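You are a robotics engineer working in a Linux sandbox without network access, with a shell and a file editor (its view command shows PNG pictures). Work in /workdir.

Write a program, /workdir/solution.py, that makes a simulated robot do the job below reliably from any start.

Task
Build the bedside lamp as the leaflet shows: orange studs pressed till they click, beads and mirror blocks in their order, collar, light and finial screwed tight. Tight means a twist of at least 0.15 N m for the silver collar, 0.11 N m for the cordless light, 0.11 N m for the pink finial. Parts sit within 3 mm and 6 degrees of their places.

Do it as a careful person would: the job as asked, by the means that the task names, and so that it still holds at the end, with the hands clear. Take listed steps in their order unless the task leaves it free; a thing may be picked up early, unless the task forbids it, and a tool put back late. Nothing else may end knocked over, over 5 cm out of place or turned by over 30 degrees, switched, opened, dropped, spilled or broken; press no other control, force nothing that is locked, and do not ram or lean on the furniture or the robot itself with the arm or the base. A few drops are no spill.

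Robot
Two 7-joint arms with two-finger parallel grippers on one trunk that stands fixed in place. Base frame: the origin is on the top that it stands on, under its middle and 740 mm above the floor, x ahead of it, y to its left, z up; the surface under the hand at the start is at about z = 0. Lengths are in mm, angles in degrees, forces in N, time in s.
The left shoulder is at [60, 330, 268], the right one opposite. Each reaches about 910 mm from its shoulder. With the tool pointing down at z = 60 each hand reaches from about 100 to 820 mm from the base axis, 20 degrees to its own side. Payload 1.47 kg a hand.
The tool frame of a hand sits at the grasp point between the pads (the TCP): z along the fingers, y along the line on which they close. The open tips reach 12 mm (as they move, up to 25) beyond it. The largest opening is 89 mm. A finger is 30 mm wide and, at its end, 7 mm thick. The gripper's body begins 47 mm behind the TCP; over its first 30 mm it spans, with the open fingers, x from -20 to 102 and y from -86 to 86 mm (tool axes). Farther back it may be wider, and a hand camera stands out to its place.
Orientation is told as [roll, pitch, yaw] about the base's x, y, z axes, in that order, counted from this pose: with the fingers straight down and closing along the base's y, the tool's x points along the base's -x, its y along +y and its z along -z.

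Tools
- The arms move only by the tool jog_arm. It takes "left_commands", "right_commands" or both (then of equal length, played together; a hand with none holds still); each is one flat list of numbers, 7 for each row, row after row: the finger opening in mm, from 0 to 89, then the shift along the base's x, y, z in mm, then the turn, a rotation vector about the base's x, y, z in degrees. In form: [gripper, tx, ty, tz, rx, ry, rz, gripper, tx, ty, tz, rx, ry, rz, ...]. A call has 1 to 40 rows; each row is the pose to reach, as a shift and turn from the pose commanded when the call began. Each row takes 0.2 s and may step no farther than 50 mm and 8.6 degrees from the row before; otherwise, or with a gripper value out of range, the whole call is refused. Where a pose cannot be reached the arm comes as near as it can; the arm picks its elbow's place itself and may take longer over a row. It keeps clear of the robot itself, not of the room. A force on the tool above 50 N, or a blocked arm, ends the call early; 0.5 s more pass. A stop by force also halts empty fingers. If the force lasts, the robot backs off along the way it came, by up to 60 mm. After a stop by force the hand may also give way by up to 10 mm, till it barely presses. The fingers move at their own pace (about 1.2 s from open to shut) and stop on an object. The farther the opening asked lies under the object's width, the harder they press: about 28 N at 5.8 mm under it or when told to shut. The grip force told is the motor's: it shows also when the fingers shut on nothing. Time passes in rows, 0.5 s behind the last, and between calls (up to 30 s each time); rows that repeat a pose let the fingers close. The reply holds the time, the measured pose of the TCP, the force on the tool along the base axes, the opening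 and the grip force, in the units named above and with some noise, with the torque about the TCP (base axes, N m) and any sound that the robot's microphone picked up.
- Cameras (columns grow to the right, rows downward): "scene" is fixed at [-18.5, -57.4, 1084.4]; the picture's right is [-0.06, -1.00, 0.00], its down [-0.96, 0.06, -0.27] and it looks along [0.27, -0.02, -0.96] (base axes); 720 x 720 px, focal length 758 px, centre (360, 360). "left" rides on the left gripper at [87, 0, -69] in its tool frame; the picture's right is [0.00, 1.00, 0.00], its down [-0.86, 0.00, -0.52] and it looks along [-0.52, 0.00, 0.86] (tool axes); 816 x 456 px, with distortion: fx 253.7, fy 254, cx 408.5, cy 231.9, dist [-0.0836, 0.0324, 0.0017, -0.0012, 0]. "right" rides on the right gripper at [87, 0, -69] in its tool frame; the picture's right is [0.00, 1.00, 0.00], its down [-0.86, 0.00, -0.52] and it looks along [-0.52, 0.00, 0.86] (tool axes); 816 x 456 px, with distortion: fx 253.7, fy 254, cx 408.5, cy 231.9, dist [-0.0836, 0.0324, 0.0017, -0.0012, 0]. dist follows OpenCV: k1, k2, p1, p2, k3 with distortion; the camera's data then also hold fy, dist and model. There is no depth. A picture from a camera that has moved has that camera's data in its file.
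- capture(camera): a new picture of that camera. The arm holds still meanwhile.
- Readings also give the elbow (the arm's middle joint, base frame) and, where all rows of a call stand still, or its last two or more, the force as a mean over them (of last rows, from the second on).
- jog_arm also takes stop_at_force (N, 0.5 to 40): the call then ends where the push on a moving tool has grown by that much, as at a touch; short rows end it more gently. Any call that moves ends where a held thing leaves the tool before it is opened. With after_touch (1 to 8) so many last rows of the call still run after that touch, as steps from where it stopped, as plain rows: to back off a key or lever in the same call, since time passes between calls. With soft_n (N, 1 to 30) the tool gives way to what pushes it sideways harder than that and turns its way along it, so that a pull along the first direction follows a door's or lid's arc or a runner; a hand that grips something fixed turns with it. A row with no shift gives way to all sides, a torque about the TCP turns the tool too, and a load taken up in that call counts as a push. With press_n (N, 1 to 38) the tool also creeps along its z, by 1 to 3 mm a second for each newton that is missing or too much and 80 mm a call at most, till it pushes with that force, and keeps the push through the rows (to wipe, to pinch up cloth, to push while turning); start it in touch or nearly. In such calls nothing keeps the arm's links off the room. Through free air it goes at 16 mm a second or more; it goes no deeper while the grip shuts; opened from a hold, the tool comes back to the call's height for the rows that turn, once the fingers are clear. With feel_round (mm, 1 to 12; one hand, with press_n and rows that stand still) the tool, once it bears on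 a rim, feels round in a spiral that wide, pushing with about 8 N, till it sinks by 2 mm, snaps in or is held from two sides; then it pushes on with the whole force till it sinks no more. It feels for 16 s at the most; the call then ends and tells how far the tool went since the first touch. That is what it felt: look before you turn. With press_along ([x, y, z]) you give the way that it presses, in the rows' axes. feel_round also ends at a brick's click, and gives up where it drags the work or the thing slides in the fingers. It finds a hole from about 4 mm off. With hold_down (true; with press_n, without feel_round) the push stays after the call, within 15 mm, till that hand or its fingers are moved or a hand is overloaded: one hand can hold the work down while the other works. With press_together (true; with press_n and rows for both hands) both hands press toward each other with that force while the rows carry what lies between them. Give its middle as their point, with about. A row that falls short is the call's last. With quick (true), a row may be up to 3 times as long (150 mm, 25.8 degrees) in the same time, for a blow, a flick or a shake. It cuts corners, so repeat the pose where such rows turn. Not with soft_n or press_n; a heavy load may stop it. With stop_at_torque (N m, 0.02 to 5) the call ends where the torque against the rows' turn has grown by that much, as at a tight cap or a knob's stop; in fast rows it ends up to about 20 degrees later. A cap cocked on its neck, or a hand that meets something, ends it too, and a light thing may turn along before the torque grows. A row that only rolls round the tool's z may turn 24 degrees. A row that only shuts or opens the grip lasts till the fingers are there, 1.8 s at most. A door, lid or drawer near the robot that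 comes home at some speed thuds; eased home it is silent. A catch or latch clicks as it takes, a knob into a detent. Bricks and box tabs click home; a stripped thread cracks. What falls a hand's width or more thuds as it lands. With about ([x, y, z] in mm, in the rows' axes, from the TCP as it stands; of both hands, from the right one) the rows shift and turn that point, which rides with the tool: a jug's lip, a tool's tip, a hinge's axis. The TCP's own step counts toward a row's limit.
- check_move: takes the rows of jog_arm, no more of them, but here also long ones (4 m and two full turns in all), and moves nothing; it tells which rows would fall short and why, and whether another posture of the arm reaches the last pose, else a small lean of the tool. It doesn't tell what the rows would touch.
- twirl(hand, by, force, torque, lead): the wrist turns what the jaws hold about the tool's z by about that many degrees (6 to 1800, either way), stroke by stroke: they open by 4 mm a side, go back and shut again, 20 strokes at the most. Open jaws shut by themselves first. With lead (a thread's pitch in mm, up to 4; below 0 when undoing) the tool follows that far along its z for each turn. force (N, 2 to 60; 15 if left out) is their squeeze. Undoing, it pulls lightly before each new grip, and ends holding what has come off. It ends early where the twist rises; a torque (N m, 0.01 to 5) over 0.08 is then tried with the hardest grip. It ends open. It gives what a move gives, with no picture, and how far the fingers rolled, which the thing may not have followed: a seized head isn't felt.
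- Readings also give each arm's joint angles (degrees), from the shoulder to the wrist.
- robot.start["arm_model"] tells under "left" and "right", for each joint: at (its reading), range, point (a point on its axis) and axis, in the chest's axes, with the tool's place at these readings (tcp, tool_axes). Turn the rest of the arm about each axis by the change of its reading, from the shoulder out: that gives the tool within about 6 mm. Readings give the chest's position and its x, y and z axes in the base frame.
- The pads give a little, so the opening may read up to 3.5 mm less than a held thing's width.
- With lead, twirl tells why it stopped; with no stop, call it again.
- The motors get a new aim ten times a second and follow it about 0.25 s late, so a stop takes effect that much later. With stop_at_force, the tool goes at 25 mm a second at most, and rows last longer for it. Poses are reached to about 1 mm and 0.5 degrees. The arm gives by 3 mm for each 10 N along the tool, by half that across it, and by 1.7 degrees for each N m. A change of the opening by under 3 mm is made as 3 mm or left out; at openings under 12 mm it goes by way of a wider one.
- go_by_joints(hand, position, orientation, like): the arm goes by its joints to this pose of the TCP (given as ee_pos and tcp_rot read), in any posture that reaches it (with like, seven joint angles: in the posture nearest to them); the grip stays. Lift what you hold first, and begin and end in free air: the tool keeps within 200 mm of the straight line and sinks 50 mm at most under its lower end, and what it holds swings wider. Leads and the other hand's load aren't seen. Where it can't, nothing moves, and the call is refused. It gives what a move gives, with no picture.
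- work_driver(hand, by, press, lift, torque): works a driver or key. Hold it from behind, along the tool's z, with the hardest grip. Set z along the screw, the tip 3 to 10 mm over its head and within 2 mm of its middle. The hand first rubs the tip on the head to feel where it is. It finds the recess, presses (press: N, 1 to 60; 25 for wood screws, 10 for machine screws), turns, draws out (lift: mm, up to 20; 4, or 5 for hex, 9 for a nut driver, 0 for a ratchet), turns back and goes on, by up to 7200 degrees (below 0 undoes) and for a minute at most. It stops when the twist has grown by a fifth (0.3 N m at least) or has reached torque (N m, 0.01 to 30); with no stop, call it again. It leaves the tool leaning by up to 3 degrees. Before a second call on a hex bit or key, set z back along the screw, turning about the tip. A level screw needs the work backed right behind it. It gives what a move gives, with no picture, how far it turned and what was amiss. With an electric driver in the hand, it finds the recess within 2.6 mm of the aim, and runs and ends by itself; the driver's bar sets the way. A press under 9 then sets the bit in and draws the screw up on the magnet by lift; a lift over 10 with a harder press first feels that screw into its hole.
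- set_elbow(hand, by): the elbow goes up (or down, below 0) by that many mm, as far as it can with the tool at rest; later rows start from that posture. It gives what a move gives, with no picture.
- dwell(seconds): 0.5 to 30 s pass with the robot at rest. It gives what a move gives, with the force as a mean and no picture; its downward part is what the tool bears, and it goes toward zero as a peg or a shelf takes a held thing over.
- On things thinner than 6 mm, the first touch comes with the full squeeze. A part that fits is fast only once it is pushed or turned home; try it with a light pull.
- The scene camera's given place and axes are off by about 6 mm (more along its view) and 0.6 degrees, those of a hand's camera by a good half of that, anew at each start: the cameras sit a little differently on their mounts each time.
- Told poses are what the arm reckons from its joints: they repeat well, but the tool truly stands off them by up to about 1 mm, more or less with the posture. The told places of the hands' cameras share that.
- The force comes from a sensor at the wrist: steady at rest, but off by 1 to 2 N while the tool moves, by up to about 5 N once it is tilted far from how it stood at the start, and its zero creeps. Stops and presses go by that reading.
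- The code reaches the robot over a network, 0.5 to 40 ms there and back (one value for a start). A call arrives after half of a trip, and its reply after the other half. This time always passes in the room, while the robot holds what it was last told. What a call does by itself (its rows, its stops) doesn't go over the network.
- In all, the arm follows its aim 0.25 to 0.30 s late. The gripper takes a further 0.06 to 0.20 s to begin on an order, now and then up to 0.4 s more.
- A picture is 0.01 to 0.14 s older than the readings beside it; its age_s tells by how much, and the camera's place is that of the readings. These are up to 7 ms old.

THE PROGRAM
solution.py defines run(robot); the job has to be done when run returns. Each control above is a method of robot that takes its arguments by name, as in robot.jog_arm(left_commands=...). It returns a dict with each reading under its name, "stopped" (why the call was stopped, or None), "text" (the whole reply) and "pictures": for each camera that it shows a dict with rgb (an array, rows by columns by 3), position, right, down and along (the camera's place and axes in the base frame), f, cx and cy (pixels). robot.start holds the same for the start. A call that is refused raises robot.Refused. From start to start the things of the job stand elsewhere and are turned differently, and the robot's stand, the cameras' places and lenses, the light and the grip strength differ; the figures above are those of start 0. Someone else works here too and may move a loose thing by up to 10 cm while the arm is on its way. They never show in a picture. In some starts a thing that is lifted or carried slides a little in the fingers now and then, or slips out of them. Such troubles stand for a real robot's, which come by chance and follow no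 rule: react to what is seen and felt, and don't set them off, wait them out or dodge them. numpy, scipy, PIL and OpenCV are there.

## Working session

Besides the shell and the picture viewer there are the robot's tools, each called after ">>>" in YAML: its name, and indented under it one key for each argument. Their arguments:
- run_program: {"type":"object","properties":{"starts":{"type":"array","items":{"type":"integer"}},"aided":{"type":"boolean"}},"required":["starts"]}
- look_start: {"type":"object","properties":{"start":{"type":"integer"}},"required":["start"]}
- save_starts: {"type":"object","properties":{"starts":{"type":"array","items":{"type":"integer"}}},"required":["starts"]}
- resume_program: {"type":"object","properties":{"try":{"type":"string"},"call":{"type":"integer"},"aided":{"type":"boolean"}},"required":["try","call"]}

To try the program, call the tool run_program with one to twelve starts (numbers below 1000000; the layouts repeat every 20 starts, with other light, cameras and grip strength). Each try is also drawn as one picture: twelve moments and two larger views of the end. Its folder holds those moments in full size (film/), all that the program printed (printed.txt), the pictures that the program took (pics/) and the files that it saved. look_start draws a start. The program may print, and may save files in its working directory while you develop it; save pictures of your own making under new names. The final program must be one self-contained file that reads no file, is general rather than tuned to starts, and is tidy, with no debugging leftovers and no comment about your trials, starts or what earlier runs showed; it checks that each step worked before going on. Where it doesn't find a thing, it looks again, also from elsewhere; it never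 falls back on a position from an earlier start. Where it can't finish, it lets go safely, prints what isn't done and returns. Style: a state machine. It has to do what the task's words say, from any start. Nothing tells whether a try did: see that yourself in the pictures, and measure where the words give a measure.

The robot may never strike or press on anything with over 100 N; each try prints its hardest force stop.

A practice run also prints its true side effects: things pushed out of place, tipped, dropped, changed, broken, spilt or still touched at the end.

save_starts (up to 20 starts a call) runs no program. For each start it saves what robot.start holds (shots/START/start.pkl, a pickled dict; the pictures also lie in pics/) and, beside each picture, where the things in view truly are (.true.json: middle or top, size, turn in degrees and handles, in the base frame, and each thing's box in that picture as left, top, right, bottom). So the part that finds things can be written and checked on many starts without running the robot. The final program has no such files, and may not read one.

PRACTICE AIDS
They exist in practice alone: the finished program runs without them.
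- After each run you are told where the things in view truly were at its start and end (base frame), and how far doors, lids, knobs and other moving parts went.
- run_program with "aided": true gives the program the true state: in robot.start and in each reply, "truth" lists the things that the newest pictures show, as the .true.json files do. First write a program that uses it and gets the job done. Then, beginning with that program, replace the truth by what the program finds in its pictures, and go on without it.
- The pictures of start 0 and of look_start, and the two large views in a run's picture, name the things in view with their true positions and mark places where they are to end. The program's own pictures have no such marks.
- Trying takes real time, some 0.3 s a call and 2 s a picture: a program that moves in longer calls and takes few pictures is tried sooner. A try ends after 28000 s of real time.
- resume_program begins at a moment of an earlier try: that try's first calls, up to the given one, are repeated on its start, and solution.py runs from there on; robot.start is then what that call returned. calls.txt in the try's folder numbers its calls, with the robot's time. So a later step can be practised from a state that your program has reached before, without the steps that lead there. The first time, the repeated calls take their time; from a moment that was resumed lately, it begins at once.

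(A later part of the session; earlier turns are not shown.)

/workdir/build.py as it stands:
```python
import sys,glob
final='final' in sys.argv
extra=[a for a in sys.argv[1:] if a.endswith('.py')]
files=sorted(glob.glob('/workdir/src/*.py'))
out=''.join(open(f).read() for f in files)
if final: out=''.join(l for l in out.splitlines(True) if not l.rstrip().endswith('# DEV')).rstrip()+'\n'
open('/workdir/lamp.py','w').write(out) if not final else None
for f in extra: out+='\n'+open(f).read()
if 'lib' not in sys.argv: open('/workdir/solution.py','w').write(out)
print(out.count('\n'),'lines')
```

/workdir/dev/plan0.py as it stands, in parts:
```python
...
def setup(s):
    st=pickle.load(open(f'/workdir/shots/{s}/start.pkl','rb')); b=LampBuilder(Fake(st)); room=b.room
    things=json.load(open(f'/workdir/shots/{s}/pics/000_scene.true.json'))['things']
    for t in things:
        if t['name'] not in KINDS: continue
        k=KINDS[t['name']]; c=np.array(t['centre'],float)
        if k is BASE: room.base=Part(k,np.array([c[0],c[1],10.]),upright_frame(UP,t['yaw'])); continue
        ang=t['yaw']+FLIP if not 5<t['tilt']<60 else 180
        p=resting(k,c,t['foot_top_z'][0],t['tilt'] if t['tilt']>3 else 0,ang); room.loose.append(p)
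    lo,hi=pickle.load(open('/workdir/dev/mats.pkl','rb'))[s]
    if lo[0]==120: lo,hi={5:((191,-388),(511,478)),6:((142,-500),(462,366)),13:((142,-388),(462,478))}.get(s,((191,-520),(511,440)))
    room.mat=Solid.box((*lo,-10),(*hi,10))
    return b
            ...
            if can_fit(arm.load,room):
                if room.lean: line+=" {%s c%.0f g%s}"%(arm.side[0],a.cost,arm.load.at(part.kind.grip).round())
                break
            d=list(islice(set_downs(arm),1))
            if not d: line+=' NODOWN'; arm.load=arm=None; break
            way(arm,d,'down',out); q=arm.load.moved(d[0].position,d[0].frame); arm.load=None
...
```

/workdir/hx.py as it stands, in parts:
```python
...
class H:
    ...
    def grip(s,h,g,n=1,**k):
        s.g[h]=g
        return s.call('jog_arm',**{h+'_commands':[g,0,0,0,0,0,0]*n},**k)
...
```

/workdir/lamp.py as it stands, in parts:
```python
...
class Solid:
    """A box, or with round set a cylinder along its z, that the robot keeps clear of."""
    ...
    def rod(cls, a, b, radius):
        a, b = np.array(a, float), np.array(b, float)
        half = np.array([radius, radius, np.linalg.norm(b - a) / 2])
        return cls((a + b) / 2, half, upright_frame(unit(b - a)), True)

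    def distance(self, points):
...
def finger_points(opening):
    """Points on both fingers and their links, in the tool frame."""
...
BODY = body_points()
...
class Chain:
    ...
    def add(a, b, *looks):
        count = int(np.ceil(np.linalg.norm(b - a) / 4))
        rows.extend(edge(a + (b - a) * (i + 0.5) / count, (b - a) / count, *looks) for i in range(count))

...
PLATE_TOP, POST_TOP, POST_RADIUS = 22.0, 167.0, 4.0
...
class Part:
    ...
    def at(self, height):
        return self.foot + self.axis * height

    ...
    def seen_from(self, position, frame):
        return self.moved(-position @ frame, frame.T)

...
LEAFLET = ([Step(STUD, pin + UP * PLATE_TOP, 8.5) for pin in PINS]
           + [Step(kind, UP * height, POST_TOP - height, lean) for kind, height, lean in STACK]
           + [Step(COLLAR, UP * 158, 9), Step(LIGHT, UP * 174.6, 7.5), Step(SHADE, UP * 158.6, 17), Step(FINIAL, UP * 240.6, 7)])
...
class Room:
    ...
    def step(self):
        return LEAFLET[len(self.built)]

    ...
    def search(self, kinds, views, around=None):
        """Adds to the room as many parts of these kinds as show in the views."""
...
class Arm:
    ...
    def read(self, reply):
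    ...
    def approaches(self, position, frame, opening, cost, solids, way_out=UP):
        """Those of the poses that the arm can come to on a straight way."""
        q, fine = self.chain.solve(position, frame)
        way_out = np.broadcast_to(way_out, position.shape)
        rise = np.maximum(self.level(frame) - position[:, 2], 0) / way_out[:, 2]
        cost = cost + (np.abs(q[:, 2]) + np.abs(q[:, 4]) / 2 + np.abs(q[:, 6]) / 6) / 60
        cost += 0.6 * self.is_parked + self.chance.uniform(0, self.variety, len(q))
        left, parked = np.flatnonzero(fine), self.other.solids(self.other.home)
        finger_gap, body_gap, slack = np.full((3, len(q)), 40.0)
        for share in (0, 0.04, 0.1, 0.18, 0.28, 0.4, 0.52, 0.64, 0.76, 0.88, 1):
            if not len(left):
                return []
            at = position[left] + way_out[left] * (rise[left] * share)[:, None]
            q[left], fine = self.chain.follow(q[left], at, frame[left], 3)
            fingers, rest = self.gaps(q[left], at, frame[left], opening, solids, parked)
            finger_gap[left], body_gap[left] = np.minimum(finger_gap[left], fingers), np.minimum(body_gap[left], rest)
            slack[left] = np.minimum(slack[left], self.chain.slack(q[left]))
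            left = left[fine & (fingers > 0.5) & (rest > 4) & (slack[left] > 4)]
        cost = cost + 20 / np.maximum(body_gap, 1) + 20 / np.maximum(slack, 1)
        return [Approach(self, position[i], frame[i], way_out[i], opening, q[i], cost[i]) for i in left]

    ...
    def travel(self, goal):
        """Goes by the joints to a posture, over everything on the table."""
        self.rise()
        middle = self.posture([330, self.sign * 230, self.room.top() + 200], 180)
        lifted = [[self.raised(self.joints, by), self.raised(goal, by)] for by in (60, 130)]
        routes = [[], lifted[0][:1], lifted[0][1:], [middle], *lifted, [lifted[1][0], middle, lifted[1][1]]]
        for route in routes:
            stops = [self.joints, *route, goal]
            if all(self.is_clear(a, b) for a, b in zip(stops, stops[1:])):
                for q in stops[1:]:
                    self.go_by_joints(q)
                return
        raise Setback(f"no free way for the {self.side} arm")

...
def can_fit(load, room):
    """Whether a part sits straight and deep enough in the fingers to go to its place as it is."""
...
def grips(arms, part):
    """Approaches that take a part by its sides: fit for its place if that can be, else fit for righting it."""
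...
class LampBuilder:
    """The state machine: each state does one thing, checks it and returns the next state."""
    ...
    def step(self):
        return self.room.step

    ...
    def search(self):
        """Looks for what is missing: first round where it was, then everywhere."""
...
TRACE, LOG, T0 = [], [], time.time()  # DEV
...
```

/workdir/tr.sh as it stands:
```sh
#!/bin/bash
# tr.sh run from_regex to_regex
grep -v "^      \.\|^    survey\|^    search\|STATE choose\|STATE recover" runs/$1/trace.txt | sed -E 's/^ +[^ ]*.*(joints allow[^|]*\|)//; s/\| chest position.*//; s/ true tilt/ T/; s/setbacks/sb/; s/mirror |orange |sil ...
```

```bash
cd /workdir && export OMP_NUM_THREADS=1 OPENBLAS_NUM_THREADS=1; cat > dev/ed.py <<'EOF'
def sub(f,a,b):
    s=open(f).read(); assert s.count(a)==1,(f,a,s.count(a)); open(f,'w').write(s.replace(a,b))
G,B,K,V,R,A,P,H=['/workdir/src/'+n+'.py' for n in 'a_geometry b_robot c_kit d_vision e_room f_arm g_plans h_builder'.split()]
EOF
python3 - <<'EOF'
import sys; sys.path.insert(0,'/workdir/dev')
from ed import *
sub(A,"cost = cost + (np.abs(q[:, 2]) + np.abs(q[:, 4]) / 2 + np.abs(q[:, 6]) / 6) / 60","cost = cost + np.abs(q) @ [0, 0, 1 / 60, 0, 1 / 120, 0, 1 / 360] + (q[:, 2] / 55) ** 2")
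sub(A,"for by in (60, 130)]","for by in (60, 130, 200)]")
sub(P,"""    if room.lean:
        return abs(grip[0]) < 12 and Solid.rod(load.foot, load.at(room.step.lead_in), POST_RADIUS).distance(BODY).min() > 4.5
    return abs(grip[0]) < (3.0 if kind.twist else 7.0)
""","""    if not room.lean:
        return abs(grip[0]) < (3.0 if kind.twist else 7.0)
    post = Solid.rod(load.foot, load.at(room.step.lead_in), POST_RADIUS)
    return (abs(grip[0]) < 12 and post.distance(BODY).min() > 3
            and ((finger_points(kind.width) - load.foot) @ load.axis).min() > -0.8)
""")
EOF
python3 build.py lib; cat > dev/t1.py <<'EOF'
import sys; sys.path.insert(0,'/workdir'); sys.path.insert(0,'/workdir/dev')
from plan0 import *
b=setup(16); room=b.room
for n in (5,6,7):
  room.built=[s.part for s in LEAFLET[:n]]
  part=next(p for p in room.loose if p.kind is room.step.kind)
  seen=set()
  for a in islice(grips(b.arms,part),60):
    load=part.seen_from(a.position,a.frame); g=tuple(load.at(load.kind.grip).round(1)+0)
    if g in seen: continue
    seen.add(g)
    print(n,a.arm.side,round(a.cost,1),g,can_fit(load,room),Solid.rod(load.foot, load.at(room.step.lead_in), POST_RADIUS).distance(BODY).min().round(1),((finger_points(load.kind.width) - load.foot) @ load.axis).min().round(1))
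EOF
python3 dev/t1.py | sed 's/np.float64//g'
```

```text
1861 lines
5 right 3.7 ((0.0), (0.0), (12.5)) True 8.4 0.8
5 left 4.4 ((-9.0), (0.0), (7.3)) True 5.6 2.1
5 right 5.0 ((-5.0), (0.0), (12.5)) True 6.4 3.7
5 right 5.2 ((0.0), (0.0), (16.9)) True 8.9 4.4
5 left 5.9 ((-9.0), (0.0), (12.5)) True 3.1 6.0
5 left 6.4 ((-5.0), (0.0), (16.9)) True 8.9 7.2
5 right 6.4 ((5.0), (0.0), (16.9)) True 4.6 1.5
5 left 7.4 ((-9.0), (0.0), (16.9)) True 5.6 9.5
6 right 7.1 ((-9.0), (0.0), (22.6)) True 8.9 0.8
7 right 3.7 ((0.0), (0.0), (12.5)) True 10.5 0.8
7 left 4.4 ((-9.0), (0.0), (7.3)) True 5.6 2.1
7 right 5.0 ((-5.0), (0.0), (12.5)) True 6.4 3.7
7 right 5.2 ((0.0), (0.0), (16.9)) True 13.0 4.4
7 left 5.9 ((-9.0), (0.0), (12.5)) True 3.1 6.0
7 left 6.4 ((-5.0), (0.0), (16.9)) True 8.9 7.2
7 right 6.4 ((5.0), (0.0), (16.9)) True 17.1 1.5
7 left 7.4 ((-9.0), (0.0), (16.9)) True 5.6 9.5
```

```bash
cd /workdir && export OMP_NUM_THREADS=1 OPENBLAS_NUM_THREADS=1; sed -i 's/post.distance(BODY).min() > 3$/post.distance(BODY).min() > 4.2/' src/g_plans.py; cat > dev/stackonly.py <<'EOF'
LEAFLET=LEAFLET[4:11]+LEAFLET[:4]+LEAFLET[11:]
LAMPS=[LAMPS[0]]*16
_choose=LampBuilder.choose
def choose(self):
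    if len(self.room.built)>=4 or time.time()-T0>2000: return self.finish
    return _choose(self)
LampBuilder.choose=choose
EOF
python3 build.py dev/stackonly.py; timeout 500 python3 dev/mock.py 0.02 3 2>&1 | tail -12
```

```text
1869 lines
Step 14: the lamp shade is not on the lamp.
Step 14: the lamp shade is nowhere to be seen.
Step 14: the lamp shade is not on the lamp.
Step 14: the lamp shade is nowhere to be seen.
Step 14: the lamp shade is not on the lamp.
Step 14: the lamp shade is nowhere to be seen.
Step 14: the lamp shade is not on the lamp.
Step 14: the lamp shade is nowhere to be seen.
Step 14: the lamp shade is not on the lamp.
Step 14: the lamp shade is nowhere to be seen.
Not done: lamp shade, pink finial.
on 13 fast 6 calls 851 113s
```

>>> run_program:
  starts: [42,43,46,50,53,56,72,75]
  aided: true

```text
start 42: the program ran to its end; ended at 367 s after 231 calls; force stops 0; side effects: none; picture: runs/020_start42/film.png
truly, at the start (base frame, mm): lamp base middle [395.0, -30.0, 93.0], turned 149.0 degrees; black bead middle [283.0, -61.0, 17.0], turned 131.0 degrees; mirror block middle [370.0, 259.0, 24.0], turned 45.0 degrees; pink bead middle [184.0, 260.0, 14.0], turned 76.0 degrees; mirror block middle [474.0, 298.0, 24.0], turned 40.0 degrees; blue bead middle [250.0, 15.0, 17.0], turned 93.0 degrees; mirror block middle [367.0, 114.0, 24.0], turned -60.0 degrees; black bead middle [308.0, 355.0, 17.0], turned 130.0 degrees; lamp shade middle [395.0, -285.0, 51.0], turned -90.0 degrees; orange gem stud middle [168.0, 82.0, 9.0], turned 119.0 degrees; orange gem stud middle [142.0, -22.0, 9.0], turned 107.0 degrees; orange gem stud middle [267.0, -309.0, 19.0], turned -55.0 degrees; orange gem stud middle [497.0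, -280.0, 19.0], turned 25.0 degrees; silver collar middle [365.0, -384.0, 22.0], turned -51.0 degrees; cordless light middle [376.0, -139.0, 31.0], turned 119.0 degrees; pink finial middle [495.0, 62.0, 21.0], turned -159.0 degrees
truly, at the end (base frame, mm): lamp base middle [395.0, -30.0, 93.0], turned 149.0 degrees; black bead middle [395.0, -30.0, 38.0], turned 125.0 degrees; mirror block middle [395.0, -30.0, 100.0], turned -120.0 degrees; pink bead middle [395.0, -29.0, 79.0], turned -162.0 degrees; mirror block middle [474.0, 298.0, 24.0], turned 40.0 degrees; blue bead middle [250.0, 15.0, 17.0], turned 93.0 degrees; mirror block middle [395.0, -29.0, 59.0], turned 149.0 degrees; black bead middle [308.0, 355.0, 17.0], turned 130.0 degrees; lamp shade middle [395.0, -285.0, 51.0], turned -90.0 degrees; orange gem stud middle [168.0, 82.0, 9.0], turned 119.0 degrees; orange gem stud middle [142.0, -22.0, 9.0], turned 107.0 degrees; orange gem stud middle [267.0, -309.0, 19.0], turned -55.0 degrees; orange gem stud middle [497.0, -280.0, 19.0], turned 25.0 degrees; silver collar middle [365.0, -384.0, 22.0], turned -51.0 degrees; cordless light middle [376.0, -139.0, 31.0], turned 119.0 degrees; pink finial middle [495.0, 62.0, 21.0], turned -159.0 degrees
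The lamp is built.
real time 938 pictures 48

start 43: the program ran to its end; ended at 398 s after 282 calls; force stops 0; side effects: none; picture: runs/020_start43/film.png
truly, at the start (base frame, mm): lamp base middle [393.0, 17.0, 93.0], turned 12.0 degrees; black bead middle [55.0, 74.0, 7.0], turned 170.0 degrees; mirror block middle [407.0, 354.0, 24.0], turned -69.0 degrees; pink bead middle [201.0, 31.0, 17.0], turned -9.0 degrees; mirror block middle [493.0, 190.0, 24.0], turned 60.0 degrees; blue bead middle [218.0, 112.0, 17.0], turned 67.0 degrees; mirror block middle [310.0, 156.0, 24.0], turned 99.0 degrees; black bead middle [458.0, 275.0, 17.0], turned 116.0 degrees; lamp shade middle [242.0, -359.0, 51.0], turned -8.0 degrees; orange gem stud middle [161.0, -256.0, 9.0], turned 12.0 degrees; orange gem stud middle [241.0, -71.0, 19.0], turned 75.0 degrees; orange gem stud middle [168.0, -116.0, 8.0], turned -59.0 degrees; orange gem stud middle [412.0, -152.0, 19.0], turned -91.0 degrees; silver collar middle [375.0, -110.0, 22.0], turned 81.0 degrees; cordless light middle [472.0, -124.0, 31.0], turned 70.0 degrees; pink finial middle [485.0, -14.0, 21.0], turned 136.0 degrees
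truly, at the end (base frame, mm): lamp base middle [393.0, 17.0, 93.0], turned 12.0 degrees; black bead middle [55.0, 74.0, 7.0], turned 170.0 degrees; mirror block middle [407.0, 354.0, 24.0], turned -69.0 degrees; pink bead middle [393.0, 17.0, 79.0], turned -23.0 degrees; mirror block middle [393.0, 17.0, 100.0], turned 12.0 degrees; blue bead middle [218.0, 112.0, 17.0], turned 67.0 degrees; mirror block middle [393.0, 17.0, 59.0], turned 12.0 degrees; black bead middle [393.0, 18.0, 38.0], turned 50.0 degrees; lamp shade middle [242.0, -359.0, 51.0], turned -8.0 degrees; orange gem stud middle [161.0, -256.0, 9.0], turned 12.0 degrees; orange gem stud middle [241.0, -71.0, 19.0], turned 75.0 degrees; orange gem stud middle [168.0, -116.0, 8.0], turned -59.0 degrees; orange gem stud middle [412.0, -152.0, 19.0], turned -91.0 degrees; silver collar middle [375.0, -110.0, 22.0], turned 81.0 degrees; cordless light middle [472.0, -124.0, 31.0], turned 70.0 degrees; pink finial middle [485.0, -14.0, 21.0], turned 136.0 degrees
Step 4: no arm can get there.
Step 4: no arm can get there.
Step 4: no arm can get there.
Step 4: no arm can get there.
Step 4: no arm can get there.
The lamp is built.
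real time 1037 pictures 53

start 46: the program ran to its end; ended at 297 s after 195 calls; force stops 0; side effects: none; picture: runs/020_start46/film.png
truly, at the start (base frame, mm): lamp base middle [265.0, -105.0, 93.0], turned -90.0 degrees; black bead middle [217.0, 2.0, 17.0], turned -147.0 degrees; mirror block middle [367.0, 30.0, 24.0], turned 13.0 degrees; mirror block middle [381.0, -104.0, 24.0], turned 151.0 degrees; mirror block middle [395.0, -173.0, 24.0], turned -177.0 degrees; black bead middle [351.0, 179.0, 17.0], turned 157.0 degrees; lamp shade middle [345.0, -385.0, 51.0], turned -90.0 degrees; orange gem stud middle [229.0, -383.0, 19.0], turned -24.0 degrees; orange gem stud middle [250.0, -343.0, 19.0], turned 101.0 degrees; orange gem stud middle [149.0, -267.0, 19.0], turned -6.0 degrees; orange gem stud middle [172.0, -453.0, 19.0], turned 6.0 degrees; silver collar middle [267.0, -480.0, 22.0], turned 143.0 degrees; cordless light middle [309.0, -261.0, 31.0], turned 14.0 degrees; pink finial middle [318.0, -184.0, 21.0], turned -149.0 degrees; leaflet middle [580.0, -135.0, 133.0], turned -90.0 degrees; grey project board middle [305.0, -105.0, 13.0], turned -90.0 degrees
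truly, at the end (base frame, mm): lamp base middle [265.0, -105.0, 93.0], turned -90.0 degrees; black bead middle [265.0, -105.0, 38.0], turned -138.0 degrees; mirror block middle [367.0, 30.0, 24.0], turned 13.0 degrees; pink bead middle [265.0, -105.0, 79.0], turned -37.0 degrees; mirror block middle [265.0, -105.0, 59.0], turned 180.0 degrees; blue bead middle [87.0, -14.0, 7.0], turned 148.0 degrees; mirror block middle [265.0, -105.0, 100.0], turned -180.0 degrees; black bead middle [351.0, 179.0, 17.0], turned 157.0 degrees; lamp shade middle [345.0, -385.0, 51.0], turned -90.0 degrees; orange gem stud middle [229.0, -383.0, 19.0], turned -24.0 degrees; orange gem stud middle [250.0, -343.0, 19.0], turned 101.0 degrees; orange gem stud middle [149.0, -267.0, 19.0], turned -6.0 degrees; orange gem stud middle [172.0, -453.0, 19.0], turned 6.0 degrees; silver collar middle [267.0, -480.0, 22.0], turned 143.0 degrees; cordless light middle [309.0, -261.0, 31.0], turned 14.0 degrees; pink finial middle [318.0, -184.0, 21.0], turned -149.0 degrees
The lamp is built.
real time 806 pictures 43

start 50: the program ran to its end; ended at 294 s after 197 calls; force stops 0; side effects: none; picture: runs/020_start50/film.png
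truly, at the start (base frame, mm): lamp base middle [269.0, 36.0, 93.0], turned -109.0 degrees; black bead middle [56.0, 152.0, 7.0], turned 20.0 degrees; mirror block middle [384.0, -117.0, 24.0], turned -16.0 degrees; pink bead middle [2.0, 209.0, 7.0], turned 97.0 degrees; mirror block middle [272.0, 298.0, 24.0], turned 64.0 degrees; blue bead middle [86.0, 29.0, 7.0], turned 71.0 degrees; mirror block middle [293.0, 202.0, 24.0], turned 42.0 degrees; black bead middle [348.0, 141.0, 17.0], turned -112.0 degrees; lamp shade middle [321.0, -299.0, 51.0], turned 87.0 degrees; orange gem stud middle [230.0, -260.0, 19.0], turned -147.0 degrees; orange gem stud middle [128.0, -166.0, 9.0], turned 104.0 degrees; orange gem stud middle [115.0, -129.0, 9.0], turned 97.0 degrees; orange gem stud middle [271.0, -446.0, 19.0], turned -25.0 degrees; silver collar middle [282.0, -399.0, 22.0], turned 39.0 degrees; cordless light middle [348.0, -180.0, 31.0], turned 160.0 degrees; pink finial middle [339.0, 275.0, 21.0], turned 26.0 degrees
truly, at the end (base frame, mm): lamp base middle [269.0, 36.0, 93.0], turned -109.0 degrees; black bead middle [56.0, 152.0, 7.0], turned 20.0 degrees; mirror block middle [269.0, 35.0, 100.0], turned -19.0 degrees; pink bead middle [269.0, 35.0, 79.0], turned -147.0 degrees; mirror block middle [272.0, 298.0, 24.0], turned 64.0 degrees; blue bead middle [86.0, 29.0, 7.0], turned 71.0 degrees; mirror block middle [270.0, 36.0, 59.0], turned 71.0 degrees; black bead middle [269.0, 36.0, 38.0], turned -134.0 degrees; lamp shade middle [321.0, -299.0, 51.0], turned 87.0 degrees; orange gem stud middle [230.0, -260.0, 19.0], turned -147.0 degrees; orange gem stud middle [128.0, -166.0, 9.0], turned 104.0 degrees; orange gem stud middle [115.0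, -129.0, 9.0], turned 97.0 degrees; orange gem stud middle [271.0, -446.0, 19.0], turned -25.0 degrees; silver collar middle [282.0, -399.0, 22.0], turned 39.0 degrees; cordless light middle [348.0, -180.0, 31.0], turned 160.0 degrees; pink finial middle [339.0, 275.0, 21.0], turned 26.0 degrees
The lamp is built.
real time 809 pictures 43

start 53: the program ran to its end; ended at 308 s after 202 calls; force stops 0; side effects: none; picture: runs/020_start53/film.png
truly, at the start (base frame, mm): lamp base middle [315.0, 91.0, 93.0], turned 119.0 degrees; black bead middle [193.0, 395.0, 17.0], turned -30.0 degrees; mirror block middle [483.0, 253.0, 24.0], turned 12.0 degrees; pink bead middle [291.0, 368.0, 17.0], turned -171.0 degrees; mirror block middle [465.0, 152.0, 24.0], turned -63.0 degrees; blue bead middle [205.0, 273.0, 17.0], turned -48.0 degrees; mirror block middle [464.0, -6.0, 24.0], turned 135.0 degrees; black bead middle [320.0, 193.0, 17.0], turned -153.0 degrees; lamp shade middle [395.0, -311.0, 51.0], turned -74.0 degrees; orange gem stud middle [182.0, -224.0, 19.0], turned 17.0 degrees; orange gem stud middle [221.0, 42.0, 19.0], turned -19.0 degrees; orange gem stud middle [262.0, -236.0, 19.0], turned -63.0 degrees; orange gem stud middle [234.0, -345.0, 19.0], turned 101.0 degrees; silver collar middle [324.0, -181.0, 22.0], turned 138.0 degrees; cordless light middle [459.0, -101.0, 31.0], turned -18.0 degrees; pink finial middle [411.0, 306.0, 21.0], turned 180.0 degrees
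truly, at the end (base frame, mm): lamp base middle [315.0, 91.0, 93.0], turned 119.0 degrees; black bead middle [193.0, 395.0, 17.0], turned -30.0 degrees; mirror block middle [483.0, 253.0, 24.0], turned 12.0 degrees; pink bead middle [315.0, 91.0, 79.0], turned 134.0 degrees; mirror block middle [314.0, 91.0, 59.0], turned -151.0 degrees; blue bead middle [205.0, 273.0, 17.0], turned -48.0 degrees; mirror block middle [315.0, 91.0, 100.0], turned -61.0 degrees; black bead middle [315.0, 91.0, 38.0], turned -117.0 degrees; lamp shade middle [395.0, -311.0, 51.0], turned -74.0 degrees; orange gem stud middle [182.0, -224.0, 19.0], turned 17.0 degrees; orange gem stud middle [221.0, 42.0, 19.0], turned -19.0 degrees; orange gem stud middle [262.0, -236.0, 19.0], turned -63.0 degrees; orange gem stud middle [234.0, -345.0, 19.0], turned 101.0 degrees; silver collar middle [324.0, -181.0, 22.0], turned 138.0 degrees; cordless light middle [459.0, -101.0, 31.0], turned -18.0 degrees; pink finial middle [411.0, 306.0, 21.0], turned 180.0 degrees
The lamp is built.
real time 789 pictures 44

start 56: the program ran to its end; ended at 331 s after 210 calls; force stops 0; side effects: none; picture: runs/020_start56/film.png
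truly, at the start (base frame, mm): lamp base middle [398.0, 130.0, 93.0], turned 113.0 degrees; black bead middle [281.0, 258.0, 17.0], turned -78.0 degrees; mirror block middle [478.0, 279.0, 24.0], turned 179.0 degrees; pink bead middle [278.0, 139.0, 17.0], turned 151.0 degrees; mirror block middle [384.0, 448.0, 24.0], turned 142.0 degrees; blue bead middle [179.0, 268.0, 12.0], turned 152.0 degrees; mirror block middle [445.0, 403.0, 24.0], turned 150.0 degrees; black bead middle [371.0, 250.0, 17.0], turned 130.0 degrees; lamp shade middle [342.0, -260.0, 51.0], turned -173.0 degrees; orange gem stud middle [165.0, -192.0, 9.0], turned -28.0 degrees; orange gem stud middle [191.0, -1.0, 19.0], turned -23.0 degrees; orange gem stud middle [214.0, -143.0, 19.0], turned 77.0 degrees; orange gem stud middle [250.0, -320.0, 19.0], turned -2.0 degrees; silver collar middle [397.0, 11.0, 22.0], turned -118.0 degrees; cordless light middle [367.0, -143.0, 31.0], turned -111.0 degrees; pink finial middle [315.0, 443.0, 21.0], turned 108.0 degrees
truly, at the end (base frame, mm): lamp base middle [398.0, 130.0, 93.0], turned 113.0 degrees; black bead middle [281.0, 258.0, 17.0], turned -78.0 degrees; mirror block middle [398.0, 131.0, 59.0], turned -67.0 degrees; pink bead middle [398.0, 130.0, 79.0], turned -56.0 degrees; mirror block middle [384.0, 448.0, 24.0], turned 142.0 degrees; blue bead middle [179.0, 268.0, 12.0], turned 152.0 degrees; mirror block middle [398.0, 130.0, 100.0], turned 112.0 degrees; black bead middle [398.0, 130.0, 38.0], turned 91.0 degrees; lamp shade middle [342.0, -260.0, 51.0], turned -173.0 degrees; orange gem stud middle [165.0, -192.0, 9.0], turned -28.0 degrees; orange gem stud middle [191.0, -1.0, 19.0], turned -23.0 degrees; orange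 gem stud middle [214.0, -143.0, 19.0], turned 77.0 degrees; orange gem stud middle [250.0, -320.0, 19.0], turned -2.0 degrees; silver collar middle [397.0, 11.0, 22.0], turned -118.0 degrees; cordless light middle [367.0, -143.0, 31.0], turned -111.0 degrees; pink finial middle [315.0, 443.0, 21.0], turned 108.0 degrees
The lamp is built.
real time 858 pictures 45

start 72: the program ran to its end; ended at 323 s after 204 calls; force stops 0; side effects: none; picture: runs/020_start72/film.png
truly, at the start (base frame, mm): lamp base middle [440.0, 136.0, 93.0], turned 11.0 degrees; black bead middle [270.0, -88.0, 17.0], turned 161.0 degrees; mirror block middle [406.0, -136.0, 24.0], turned 169.0 degrees; pink bead middle [229.0, 280.0, 17.0], turned -145.0 degrees; mirror block middle [317.0, 76.0, 24.0], turned 106.0 degrees; blue bead middle [235.0, 162.0, 17.0], turned 11.0 degrees; mirror block middle [480.0, -49.0, 24.0], turned 122.0 degrees; black bead middle [340.0, 224.0, 17.0], turned -11.0 degrees; lamp shade middle [435.0, -458.0, 51.0], turned -16.0 degrees; orange gem stud middle [146.0, 59.0, 8.0], turned -135.0 degrees; orange gem stud middle [189.0, -80.0, 19.0], turned 99.0 degrees; orange gem stud middle [308.0, -227.0, 19.0], turned -7.0 degrees; orange gem stud middle [319.0, -345.0, 19.0], turned -4.0 degrees; silver collar middle [393.0, -210.0, 22.0], turned 90.0 degrees; cordless light middle [399.0, -284.0, 31.0], turned 0.0 degrees; pink finial middle [319.0, -5.0, 21.0], turned 139.0 degrees
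truly, at the end (base frame, mm): lamp base middle [440.0, 136.0, 93.0], turned 11.0 degrees; black bead middle [440.0, 136.0, 38.0], turned 164.0 degrees; mirror block middle [406.0, -136.0, 24.0], turned 169.0 degrees; pink bead middle [440.0, 137.0, 79.0], turned 73.0 degrees; mirror block middle [439.0, 136.0, 59.0], turned -169.0 degrees; blue bead middle [235.0, 162.0, 17.0], turned 11.0 degrees; mirror block middle [440.0, 137.0, 100.0], turned -169.0 degrees; black bead middle [340.0, 224.0, 17.0], turned -11.0 degrees; lamp shade middle [435.0, -458.0, 51.0], turned -16.0 degrees; orange gem stud middle [146.0, 59.0, 8.0], turned -135.0 degrees; orange gem stud middle [189.0, -80.0, 19.0], turned 99.0 degrees; orange gem stud middle [308.0, -227.0, 19.0], turned -7.0 degrees; orange gem stud middle [319.0, -345.0, 19.0], turned -4.0 degrees; silver collar middle [393.0, -210.0, 22.0], turned 90.0 degrees; cordless light middle [399.0, -284.0, 31.0], turned 0.0 degrees; pink finial middle [319.0, -5.0, 21.0], turned 139.0 degrees
The lamp is built.
real time 864 pictures 44

start 75: the program ran to its end; ended at 345 s after 215 calls; force stops 0; side effects: none; picture: runs/020_start75/film.png
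truly, at the start (base frame, mm): lamp base middle [428.0, -118.0, 93.0], turned 123.0 degrees; black bead middle [293.0, 26.0, 17.0], turned 109.0 degrees; mirror block middle [401.0, 102.0, 24.0], turned -129.0 degrees; pink bead middle [199.0, -80.0, 17.0], turned 144.0 degrees; mirror block middle [406.0, 183.0, 24.0], turned 14.0 degrees; blue bead middle [183.0, -19.0, 13.0], turned -22.0 degrees; mirror block middle [402.0, 7.0, 24.0], turned 27.0 degrees; black bead middle [459.0, 81.0, 17.0], turned -169.0 degrees; lamp shade middle [370.0, -420.0, 51.0], turned -4.0 degrees; orange gem stud middle [280.0, -48.0, 19.0], turned -134.0 degrees; orange gem stud middle [179.0, -128.0, 9.0], turned -156.0 degrees; orange gem stud middle [258.0, -329.0, 19.0], turned -23.0 degrees; orange gem stud middle [272.0, -514.0, 19.0], turned 140.0 degrees; silver collar middle [317.0, -282.0, 22.0], turned -75.0 degrees; cordless light middle [466.0, -251.0, 31.0], turned -151.0 degrees; pink finial middle [485.0, -3.0, 21.0], turned 79.0 degrees
truly, at the end (base frame, mm): lamp base middle [428.0, -118.0, 93.0], turned 123.0 degrees; black bead middle [428.0, -118.0, 38.0], turned 77.0 degrees; mirror block middle [428.0, -118.0, 100.0], turned -57.0 degrees; pink bead middle [427.0, -117.0, 79.0], turned 97.0 degrees; mirror block middle [406.0, 183.0, 24.0], turned 14.0 degrees; blue bead middle [183.0, -19.0, 13.0], turned -22.0 degrees; mirror block middle [428.0, -117.0, 59.0], turned 33.0 degrees; black bead middle [459.0, 81.0, 17.0], turned -169.0 degrees; lamp shade middle [370.0, -420.0, 51.0], turned -4.0 degrees; orange gem stud middle [280.0, -48.0, 19.0], turned -134.0 degrees; orange gem stud middle [179.0, -128.0, 9.0], turned -156.0 degrees; orange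 gem stud middle [258.0, -329.0, 19.0], turned -23.0 degrees; orange gem stud middle [272.0, -514.0, 19.0], turned 140.0 degrees; silver collar middle [317.0, -282.0, 22.0], turned -75.0 degrees; cordless light middle [466.0, -251.0, 31.0], turned -151.0 degrees; pink finial middle [485.0, -3.0, 21.0], turned 79.0 degrees
The lamp is built.
real time 910 pictures 45
```

```bash
cd /workdir; awk '/STATE carry 1/,/STATE choose 2/' runs/020_start46/trace.txt | cut -c1-230; ./tr.sh 020_start43 170 | awk '/STATE examine 3/{p=1} p' | grep -v "^STATE let_go" | head -50; grep -h "    left" runs/020*/trace.txt | tr '\n' ' ' | sed 's/  */ /g'
```

```text
STATE carry 1 sb 0 t 442 169
      . r go_by  [ 271.5 -104.7  237.2] [ 0 35  0] F [1 0 0] w 27.9 [  28   -8    4  125   18   93 -152]   
    in hand #28 mirror block score 0.64 -> 0.65 seen [-0.2  0.1] true [0.5 0.9 0. ] tilt (0, 0)
    lamp #28 lamp base [ 265.1 -106.1   10. ] tilt 0 yaw 0 score 0.75 [ 0.7 -1.   0. ] 1 err [ 0.1 -1.1  0.5] true tilt 0 yaw -90.0 [10.0, 177.0]
      . r jog_a {'stop_at_force': 8} [ 272.  -105.9  214.8] [ 0 35  0] F [0 0 0] w 27.9    
STATE slide_on 1 sb 0 t 451 172
      . r jog_a {'stop_at_force': 4} [ 272.4 -105.9  195.2] [ 0 35  0] F [0 0 0] w 27.9  row 8 (right hand): the force on the tool changed by as much as was asked; the commanded pose now lies on the row's lin  
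      . r jog_a {'press_n': 8, 'feel_round': 4, 'press_along': [0, 0, -1]} [ 272.1 -105.8  115. ] [ 0 35  0] F [0 0 0] w 27.9    
    left 39.6 lowest 0.0
      . r jog_a {'stop_at_force': 4} [ 272.1 -105.6   75.7] [ 0 35  0] F [0 0 0] w 27.9    
    left 0.3 lowest 0.0
STATE let_go 1 sb 0 t 514 193
      . r jog_a  [ 272.2 -105.7   75.6] [ 0 35  0] F [0 0 0] w 42.0    
STATE check 1 sb 0 t 516 194
      . r jog_a  [ 272.2 -105.7  236.7] [ 0 35  0] F [0 0 0] w 42.0    
    lamp #29 lamp base [ 264.7 -105.6   10. ] tilt 0 yaw 0 score 0.80 [-0.3  0.5  0. ] 1 err [-0.3 -0.6  0.5] true tilt 0 yaw -90.0 [10.0, 177.0]
    check #29 mirror block [ 264.7 -105.6   44.4] tilt 0 yaw 0 score 0.63 high -0.6 askew 0.5 err [-0.3 -0.6 -0.6] true tilt 0 yaw 180.0 [45.0, 73.0]
STATE choose 2 sb 0 t 520 196
STATE examine 3 sb 0 t 667 261
    examine #38 block [492.5 190.1  10. ] tilt 0 yaw 61 score 0.59 [(0, 194), (0, 193), (0, 192), (90, 97), (17, 76)] err [-0.5  0.1 -0. ] T 0 yaw 60.0 [10.0, 38.0]
STATE pick 3 sb 0 t 685 271
   grip [-0.  -0.  16.9] [ 0.6  0.  -0.8] opening 41.9 cost 5.0
    hover #39 block [492.3 190.4  10. ] tilt 0 yaw 61 score 0.68 [-0.2  0.3  0. ] err [-0.7  0.4 -0. ] T 0 yaw 60.0 [10.0, 38.0]
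    in hand #40 block score 0.68 -> 0.74 seen [ 0.2 -0.1] true [ 0.7 -0.1  0.5] tilt (0, 0)
STATE carry 3 sb 0 t 720 287
    refused go_by_joints it found no way there; nothing moved [ -10.5   -5.2   17.3  122.3 -154.3  -31.8  140.6] [22.99081251202517, -8.736153667750234, 8.948281844155192
   travel failed go_by_joints was refused
    refused go_by_joints it found no way there; nothing moved [ -10.5   -5.2   17.3  122.3 -154.3  -31.8  140.6] [4.9116980241993655, -20.427355355030276, 8.6503451890239
   travel failed go_by_joints was refused
    refused go_by_joints it found no way there; nothing moved [ -10.5   -5.2   17.3  122.3 -154.3  -31.8  140.6] [12.189646484637375, -12.205251654331757, 8.9427265584725
   travel failed go_by_joints was refused
    refused go_by_joints it found no way there; nothing moved [ -10.5   -5.2   17.3  122.3 -154.3  -31.8  140.6] [4.9116980241993655, -20.427355355030276, 8.6503451890239
   travel failed go_by_joints was refused
SETBACK no arm can get there
STATE carry 3 sb 1 t 726 288
    refused go_by_joints it found no way there; nothing moved [ -10.5   -5.2   17.3  122.3 -154.2  -31.8  140.5] [22.99081251202517, -8.736153667750234, 8.948281844155192
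   travel failed go_by_joints was refused
    refused go_by_joints it found no way there; nothing moved [ -10.5   -5.2   17.3  122.3 -154.2  -31.8  140.5] [12.189646484637375, -12.205251654331757, 8.9427265584725
   travel failed go_by_joints was refused
    refused go_by_joints it found no way there; nothing moved [ -10.5   -5.2   17.3  122.3 -154.2  -31.8  140.5] [4.9116980241993655, -20.427355355030276, 8.6503451890239
   travel failed go_by_joints was refused
    refused go_by_joints it found no way there; nothing moved [ -10.5   -5.2   17.3  122.3 -154.2  -31.8  140.5] [4.9116980241993655, -20.427355355030276, 8.6503451890239
   travel failed go_by_joints was refused
SETBACK no arm can get there
STATE set_down 3 sb 2 t 732 289
    refused go_by_joints it found no way there; nothing moved [ -10.5   -5.2   17.3  122.3 -154.2  -31.8  140.5] [11.405140683619315, -8.963411389048646, 8.74738295341075
   travel failed go_by_joints was refused
    refused go_by_joints it found no way there; nothing moved [ -10.5   -5.2   17.3  122.3 -154.2  -31.8  140.5] [14.445946790388469, -6.051893231229586, 8.56369240432896
   travel failed go_by_joints was refused
    in hand #41 block score 0.74 -> 0.57 seen [0.  0.1] true [1.1 0.2 0.3] tilt (1, 1)
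   set down [448. 211.  24.] tilt 0
STATE examine 3 sb 2 t 772 301
    examine #43 block [447.8 210.1  10. ] tilt 0 yaw 59 score 0.60 [(0, 222), (0, 221), (0, 220), (90, 91), (90, 81)] err [-0.2  0.1 -0. ] T 0 yaw 60.0 [10.0, 38.0]
STATE pick 3 sb 2 t 802 315
   grip [ 0.   0.  12.5] [ 0.5  0.  -0.9] opening 41.9 cost 4.2
    hover #44 block [448.1 211.   10. ] tilt 0 yaw 59 score 0.72 [0.3 0.9 0. ] err [ 0.1  1.  -0. ] T 0 yaw 60.0 [10.0, 38.0]
    in hand #45 block score 0.72 -> 0.60 seen [-0.1  0.3] true [ 0.7 -0.5  0.4] tilt (0, 0)
STATE carry 3 sb 2 t 835 330
    refused go_by_joints it found no way there; nothing moved [ -15.8  -10.1   19.6  126.4 -153.8  -38.3  137.1] [20.312689841527323, -11.159343023046041, 10.073108895969
   travel failed go_by_joints was refused
    refused go_by_joints it found no way there; nothing moved [ -15.8  -10.1   19.6  126.4 -153.8  -38.3  137.1] [2.261698024199365, -22.877355355030275, 9.80034518902392
   travel failed go_by_joints was refused
    refused go_by_joints it found no way there; nothing moved [ -15.8  -10.1   19.6  126.4 -153.8  -38.3  137.1] [9.518740709740088, -14.527981559798693, 10.1215936587272
   travel failed go_by_joints was refused
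    refused go_by_joints it found no way there; nothing moved [ -15.8  -10.1   19.6  126.4 -153.8  -38.3  137.1] [2.261698024199365, -22.877355355030275, 9.80034518902392
   travel failed go_by_joints was refused
SETBACK no arm can get there
STATE carry 3 sb 3 t 841 331
 left 73.4 lowest 73.4 left 0.1 lowest 0.0 left 11.4 lowest 0.0 left -0.1 lowest 0.0 left 0.3 lowest 0.0 left 71.6 lowest 73.3 left 39.8 lowest 0.0 left 0.0 lowest 0.0 left 0.2 lowest 0.0 left 0.1 lowest 0.0 left 73.2 lowest 73.3 left 39.6 lowest 0.0 left 0.3 lowest 0.0 left 11.7 lowest 0.0 left 0.0 lowest 0.0 left -0.3 lowest 0.0 left 71.8 lowest 73.5 left 0.2 lowest 0.0 left -0.0 lowest 0.0 left 0.1 lowest 0.0 left 73.9 lowest 74.0 left 39.3 lowest 0.0 left 0.9 lowest 0.0 left 0.5 lowest 0.0 left 0.1 lowest 0.0 left 73.2 lowest 73.4 left 39.5 lowest 0.0 left 0.5 lowest 0.0 left 0.2 lowest 0.0 left 11.4 lowest 0.0 left 0.6 lowest 0.0 left 72.7 lowest 73.2 left 42.3 lowest 0.0 left 2.6 lowest 0.0 left 11.5 lowest 0.0 left 0.3 lowest 0.0 left -0.6 lowest 0.0 left 73.3 lowest 73.3 left 51.2 lowest 0.0 left -0.1 lowest 0.0 left 0.3 lowest 0.0 left 2.3 lowest 0.0 
```

```bash
cd /workdir && grep -h "lamp #\|check #\|in hand" runs/020*/trace.txt | python3 -c "
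import sys,re,collections,numpy as np
D=collections.defaultdict(list)
for l in sys.stdin:
    m=re.search(r'(lamp|check) #\d+ (\w+ \w+).*score ([\d.]+).*err \[(.*?)\]',l)
    if m: D[m[1]+' '+m[2]].append((float(m[3]),np.hypot(*map(float,m[4].split()[:2])),float(m[4].split()[2])))
    m=re.search(r'in hand #\d+ (\w+ \w+) score [\d.]+ -> ([\d.]+) seen \[(.*?)\] true \[(.*?)\]',l)
    if m: D['hand '+m[1]].append((float(m[2]),np.hypot(*map(float,m[3].split())),np.linalg.norm(list(map(float,m[4].split())))))
for k,v in D.items():
    v=np.array(v); print(k,len(v),'score',np.percentile(v[:,0],[0,10,50]).round(2),'xy',np.percentile(v[:,1],[50,90,100]).round(1),'3rd',np.percentile(v[:,2],[0,50,100]).round(1))
"
```

```text
hand black bead 16 score [0.38 0.4  0.47] xy [0.4 0.8 0.9] 3rd [0.5 0.7 1.2]
lamp lamp base 64 score [0.54 0.61 0.72] xy [0.6 1.1 1.8] 3rd [0.5 0.5 0.5]
check black bead 8 score [0.37 0.42 0.5 ] xy [0.6 0.9 1.2] 3rd [-1.6 -0.9  0. ]
hand mirror block 36 score [0.44 0.53 0.61] xy [0.3 0.5 0.6] 3rd [0.  0.7 2.7]
check mirror block 22 score [0.46 0.48 0.57] xy [0.8 1.  1.8] 3rd [-1.9  1.7  5.5]
hand pink bead 17 score [0.34 0.43 0.55] xy [0.3 0.5 0.8] 3rd [0.5 0.7 1.3]
check pink bead 17 score [0.14 0.19 0.25] xy [0.8 1.3 1.5] 3rd [-0.9  0.4  4.7]
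```

```bash
cd /workdir && export OMP_NUM_THREADS=1 OPENBLAS_NUM_THREADS=1; grep "check #.*pink" runs/020*/trace.txt | sed -E 's/runs.020_start//; s/.trace.txt: +check//; s/pink bead//; s/true.*//' | cut -c1-130; cat src/d_vision.py | sed -n 1,165p
```

```text
42 #40  [394.6 -30.4  77.6] tilt 0 yaw 59 score 0.30 high 4.6 askew 0.0 err [-0.4 -1.4  4.1] 
42 #41  [394.6 -30.4  72.6] tilt 0 yaw 59 score 0.27 high -0.4 askew -0.0 err [-0.4 -1.4 -0.9] 
43 #35  [392.2  17.2  77.7] tilt 0 yaw 11 score 0.21 high 4.7 askew -0.0 err [-0.8  0.2  4.2] 
43 #36  [392.2  17.2  73. ] tilt 0 yaw 11 score 0.34 high 0.0 askew -0.5 err [-0.8  0.2 -0.5] 
46 #35  [ 264.7 -105.4   78.2] tilt 0 yaw 0 score 0.23 high 5.2 askew -0.0 err [-0.3 -0.4  4.7] 
46 #36  [ 264.7 -105.4   73. ] tilt 0 yaw 0 score 0.36 high -0.0 askew 0.1 err [-0.3 -0.4 -0.5] 
50 #35  [269.2  36.   75.3] tilt 0 yaw 70 score 0.23 high 2.3 askew 0.0 err [0.2 1.  1.8] 
50 #36  [269.2  36.   72.9] tilt 0 yaw 71 score 0.35 high -0.1 askew 0.5 err [ 0.2  1.  -0.6] 
53 #35  [314.7  90.9  77.5] tilt 0 yaw 29 score 0.14 high 4.5 askew -0.0 err [-0.3 -0.1  4. ] 
53 #36  [314.7  90.9  73.2] tilt 0 yaw 29 score 0.25 high 0.2 askew -0.1 err [-0.3 -0.1 -0.3] 
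56 #36  [398.6 129.8  73. ] tilt 0 yaw 22 score 0.15 high -0.0 askew -0.0 err [ 0.6 -0.2 -0.5] 
56 #37  [398.6 129.8  73.9] tilt 0 yaw 23 score 0.29 high 0.9 askew 0.7 err [ 0.6 -0.2  0.4] 
72 #36  [439.6 136.5  78. ] tilt 0 yaw 10 score 0.23 high 5.0 askew 0.0 err [-0.4  0.5  4.5] 
72 #37  [439.6 136.5  73.1] tilt 0 yaw 10 score 0.33 high 0.1 askew -0.1 err [-0.4  0.5 -0.4] 
75 #36  [ 428.1 -117.5   78.1] tilt 0 yaw 32 score 0.24 high 5.1 askew 0.0 err [1.1 0.5 4.6] 
75 #37  [ 428.1 -117.5   73.9] tilt 0 yaw 32 score 0.25 high 0.9 askew -0.1 err [1.1 0.5 0.4] 
75 #38  [ 428.1 -117.5   73.1] tilt 0 yaw 32 score 0.25 high 0.1 askew -0.2 err [ 1.1  0.5 -0.4] 


# ----------------------------------------------------------------------------- pictures

class Mount:
    """How a camera sits on its hand: as told, and the error (shift and turn in its own axes) of that."""

    def __init__(self, picture, position, frame):
        axes = Rotation.from_matrix(np.array([picture[key] for key in ("right", "down", "along")]).T).as_matrix()
        self.place, self.axes = (picture["position"] - position) @ frame, frame.T @ axes
        self.error = np.zeros(6)


def sample(image, pixels):
    """The image's values at these places."""
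    if not pixels.size:
        return np.zeros((*pixels.shape[:-1], 3))
    flat = np.clip(pixels.reshape(-1, 2), -9, 9999).astype(np.float32)
    rows = np.pad(flat, ((0, -len(flat) % 512), (0, 0))).reshape(-1, 512, 2)
    values = cv2.remap(image, rows, None, cv2.INTER_LINEAR)
    return values.reshape(rows.shape[0] * 512, -1)[:len(flat)].reshape(*pixels.shape[:-1], -1)


class View:
    """One picture of a hand camera, with its colours balanced on the grey mat."""

    def __init__(self, picture, mount, fingers, opening):
        self.mount, self.fingers = mount, fingers
        self.focal = np.array([picture["f"], picture.get("fy", picture["f"])])
        self.middle = np.array([picture["cx"], picture["cy"]])
        self.distortion = picture.get("dist", np.zeros(5))
        self.settle()
        self.rgb = np.ascontiguousarray(picture["rgb"], np.uint8)
        self.free = np.zeros(self.rgb.shape[:2], np.uint8)
        self.free[5:-5, 5:-5] = 1
        for points in hand_outlines(opening):
            self.cover(placed(points, fingers.foot, fingers.frame))
        pixels = self.project(lattice(np.arange(200, 460, 8), np.arange(-330, 330, 8), [MAT_TOP]))
        mat = sample(self.rgb, pixels)[sample(self.free, pixels)[:, 0] > 0]
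        grey = mat[np.ptp(mat, axis=1) < 0.4 * mat.max(1)]
        self.grey = np.float32(np.median(grey, axis=0) if len(grey) > 30 else np.median(self.rgb)) + 1
        red, green, blue = cv2.split(cv2.GaussianBlur(self.rgb / self.grey, (0, 0), 0.6))
        light = red + green + blue + 0.4
        self.features = cv2.merge([np.log(light + 1.1), 1.3 * (red - blue) / light, (red + blue - 2 * green) / light])

    def settle(self):
        """Takes over the latest calibration."""
        mount, hand = self.mount, self.fingers
        self.position = hand.foot + hand.frame @ (mount.place + mount.axes @ mount.error[:3])
        self.axes = hand.frame @ mount.axes @ turn(mount.error[3:])

    def project(self, points):
        local = (points - self.position) @ self.axes
        depth = np.maximum(local[..., 2], np.hypot(local[..., 0], local[..., 1]) / 2.2 + 1e-6)
        x, y = local[..., 0] / depth, local[..., 1] / depth
        k1, k2, p1, p2, k3 = self.distortion
        r = x * x + y * y
        gain = 1 + r * (k1 + r * (k2 + r * k3))
        bent = [x * gain + 2 * p1 * x * y + p2 * (r + 2 * x * x), y * gain + 2 * p2 * x * y + p1 * (r + 2 * y * y)]
        return np.stack(bent, -1) * self.focal + self.middle

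    def cover(self, points):
        """Leaves out what lies behind these points."""
        hull = cv2.convexHull(self.project(points).astype(np.int32))
        cv2.fillConvexPoly(self.free, hull, 0)
        cv2.polylines(self.free, [hull], True, 0, 5)

    def shows(self, points):
        return sample(self.free, self.project(points))[..., 0] > 0

    def contrast(self, pixels, normals, signs):
        """How strongly the picture changes across these places; with signs, in that way only."""
        step = sample(self.features, pixels - normals * 0.8) - sample(self.features, pixels + normals * 0.8)
        return np.where(signs.any(-1), np.maximum((step * signs).sum(-1), 0), np.sqrt((step * step).sum(-1)))

    def outline(self, part):
        """The part's edges that show: points, pixels, outward normals, signs and weights in pixels."""
        edges = part.kind.edges
        sight = (self.position - part.foot) @ part.frame - edges[:, 0]
        one, other = (sight * edges[:, 2]).sum(1) > 0, (sight * edges[:, 3]).sum(1) > 0
        shown = (one != other) | (one & (edges[:, 4, 0] > 0))
        shown[shown] = self.shows(placed(edges[shown, 0], part.foot, part.frame)) | (part.kind is FINGERS)
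        edges, rim = edges[shown], (one != other)[shown]
        points, along, outward = np.moveaxis(edges[:, :3] + edges[:, 3:4] * [[0], [0], [1]], 1, 0) @ part.frame.T
        points = points + part.foot
        pixels, ahead, beside = self.project(np.stack([points, points + along, points + outward]))
        normals = unit((ahead - pixels)[:, ::-1] * [1, -1])
        normals[rim & (((beside - pixels) * normals).sum(1) < 0)] *= -1
        signs = edges[:, 5] * (rim | (edges[:, 2] == edges[:, 3]).all(1))[:, None]
        return points, pixels, normals, signs, np.linalg.norm(ahead - pixels, axis=1) * edges[:, 4, 1]


def firmness(contrast):
    """From 0 for the mat's grain to 1 for a sure edge."""
    return contrast ** 2 / (contrast ** 2 + 0.1 ** 2)


def match_edges(part, view, reach):
    """For each edge point of a part, the best edge of the picture within reach pixels.

    Gives the points, how their pixel moves across the edge for each mm, the miss in pixels,
    the edge's firmness and the length that the point stands for.
    """
    points, pixels, normals, signs, lengths = view.outline(part)
    if not len(points):
        return points, points, lengths, lengths, lengths
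    offsets = np.arange(-reach - 0.5, reach + 0.6, 0.5)
    across = view.contrast(pixels[:, None] + normals[:, None] * offsets[:, None], normals[:, None], signs[:, None])
    before, here, after = across[:, :-2], across[:, 1:-1], across[:, 2:]
    peaks = (here >= before) & (here > after)
    merit = peaks * np.sqrt(here) * firmness(here) * np.exp(-0.8 * (offsets[1:-1] / reach) ** 2)
    best = np.arange(len(points)), merit.argmax(1)
    bend = np.minimum(before[best] + after[best] - 2 * here[best], -1e-6)
    miss = offsets[best[1] + 1] + np.clip(0.25 * (before[best] - after[best]) / bend, -0.25, 0.25)
    slopes = ((view.project(points[:, None] + np.eye(3)) - pixels[:, None]) * normals[:, None]).sum(-1)
    return points, slopes, miss, firmness(here[best]) * peaks[best], lengths


def rate(part, views):
    """Scores a pose by the share of its outline that lies on edges, and by how much edge it explains."""
    found, whole = 0.0, 1e-6
    for view in views:
        _, _, miss, firm, lengths = match_edges(part, view, 2)
        found += lengths @ (firm * np.exp(-miss ** 2 / 1.5))
        whole += lengths.sum()
    part.score, part.evidence = found / whole, found - 0.25 * whole
    return part


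def adjust(sightings, reaches, mounts=()):
    """Moves parts, and with mounts also the cameras, till outlines and pictures agree.

    Each sighting is a part, its views, and the rows (shift in mm, turn in degrees) of the ways
    in which it may move, each as long as a likely error.
    """
    starts = np.cumsum([6 * len(mounts)] + [len(ways) for _, _, ways in sightings])
    mount_ways = np.array([5, 5, 5, 0.5, 0.5, 0.5])
    for reach in reaches:
        rows, misses, weights = [], [], []
        for (part, views, ways), start in zip(sightings, starts):
            for view in views:
                points, slopes, miss, firm, lengths = match_edges(part, view, reach)
                row = np.zeros((len(points), starts[-1]))
                row[:, start:start + len(ways)] = np.c_[slopes, np.radians(np.cross(points - part.centre, slopes))] @ ways.T
                if view.mount in mounts:
                    swing = np.radians(np.cross(points - view.position, slopes))
                    first = 6 * mounts.index(view.mount)
                    row[:, first:first + 6] = -np.c_[slopes @ view.axes, swing @ view.axes] * mount_ways
                rows.append(row), misses.append(miss), weights.append(firm * lengths)
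        rows, misses, weights = np.vstack(rows), np.concatenate(misses), np.concatenate(weights)
        step = np.zeros(starts[-1])
        for scale in (reach, reach / 2, reach / 3):
            weighted = rows.T * (weights / (1 + ((misses - rows @ step) / scale) ** 2) ** 2)
            step = np.linalg.solve(weighted @ rows + 3 * np.eye(len(step)), weighted @ misses)
        for i, mount in enumerate(mounts):
            mount.error += step[6 * i:6 * i + 6] * mount_ways
        for (part, views, ways), start in zip(sightings, starts):
            change = step[start:start + len(ways)] @ ways
            centre, spin = part.centre, turn(change[3:])
            part.foot, part.frame = centre + change[:3] + spin @ (part.foot - centre), spin @ part.frame
            for view in views if mounts else ():
                view.settle()


FIXED = np.zeros((0, 6))
```

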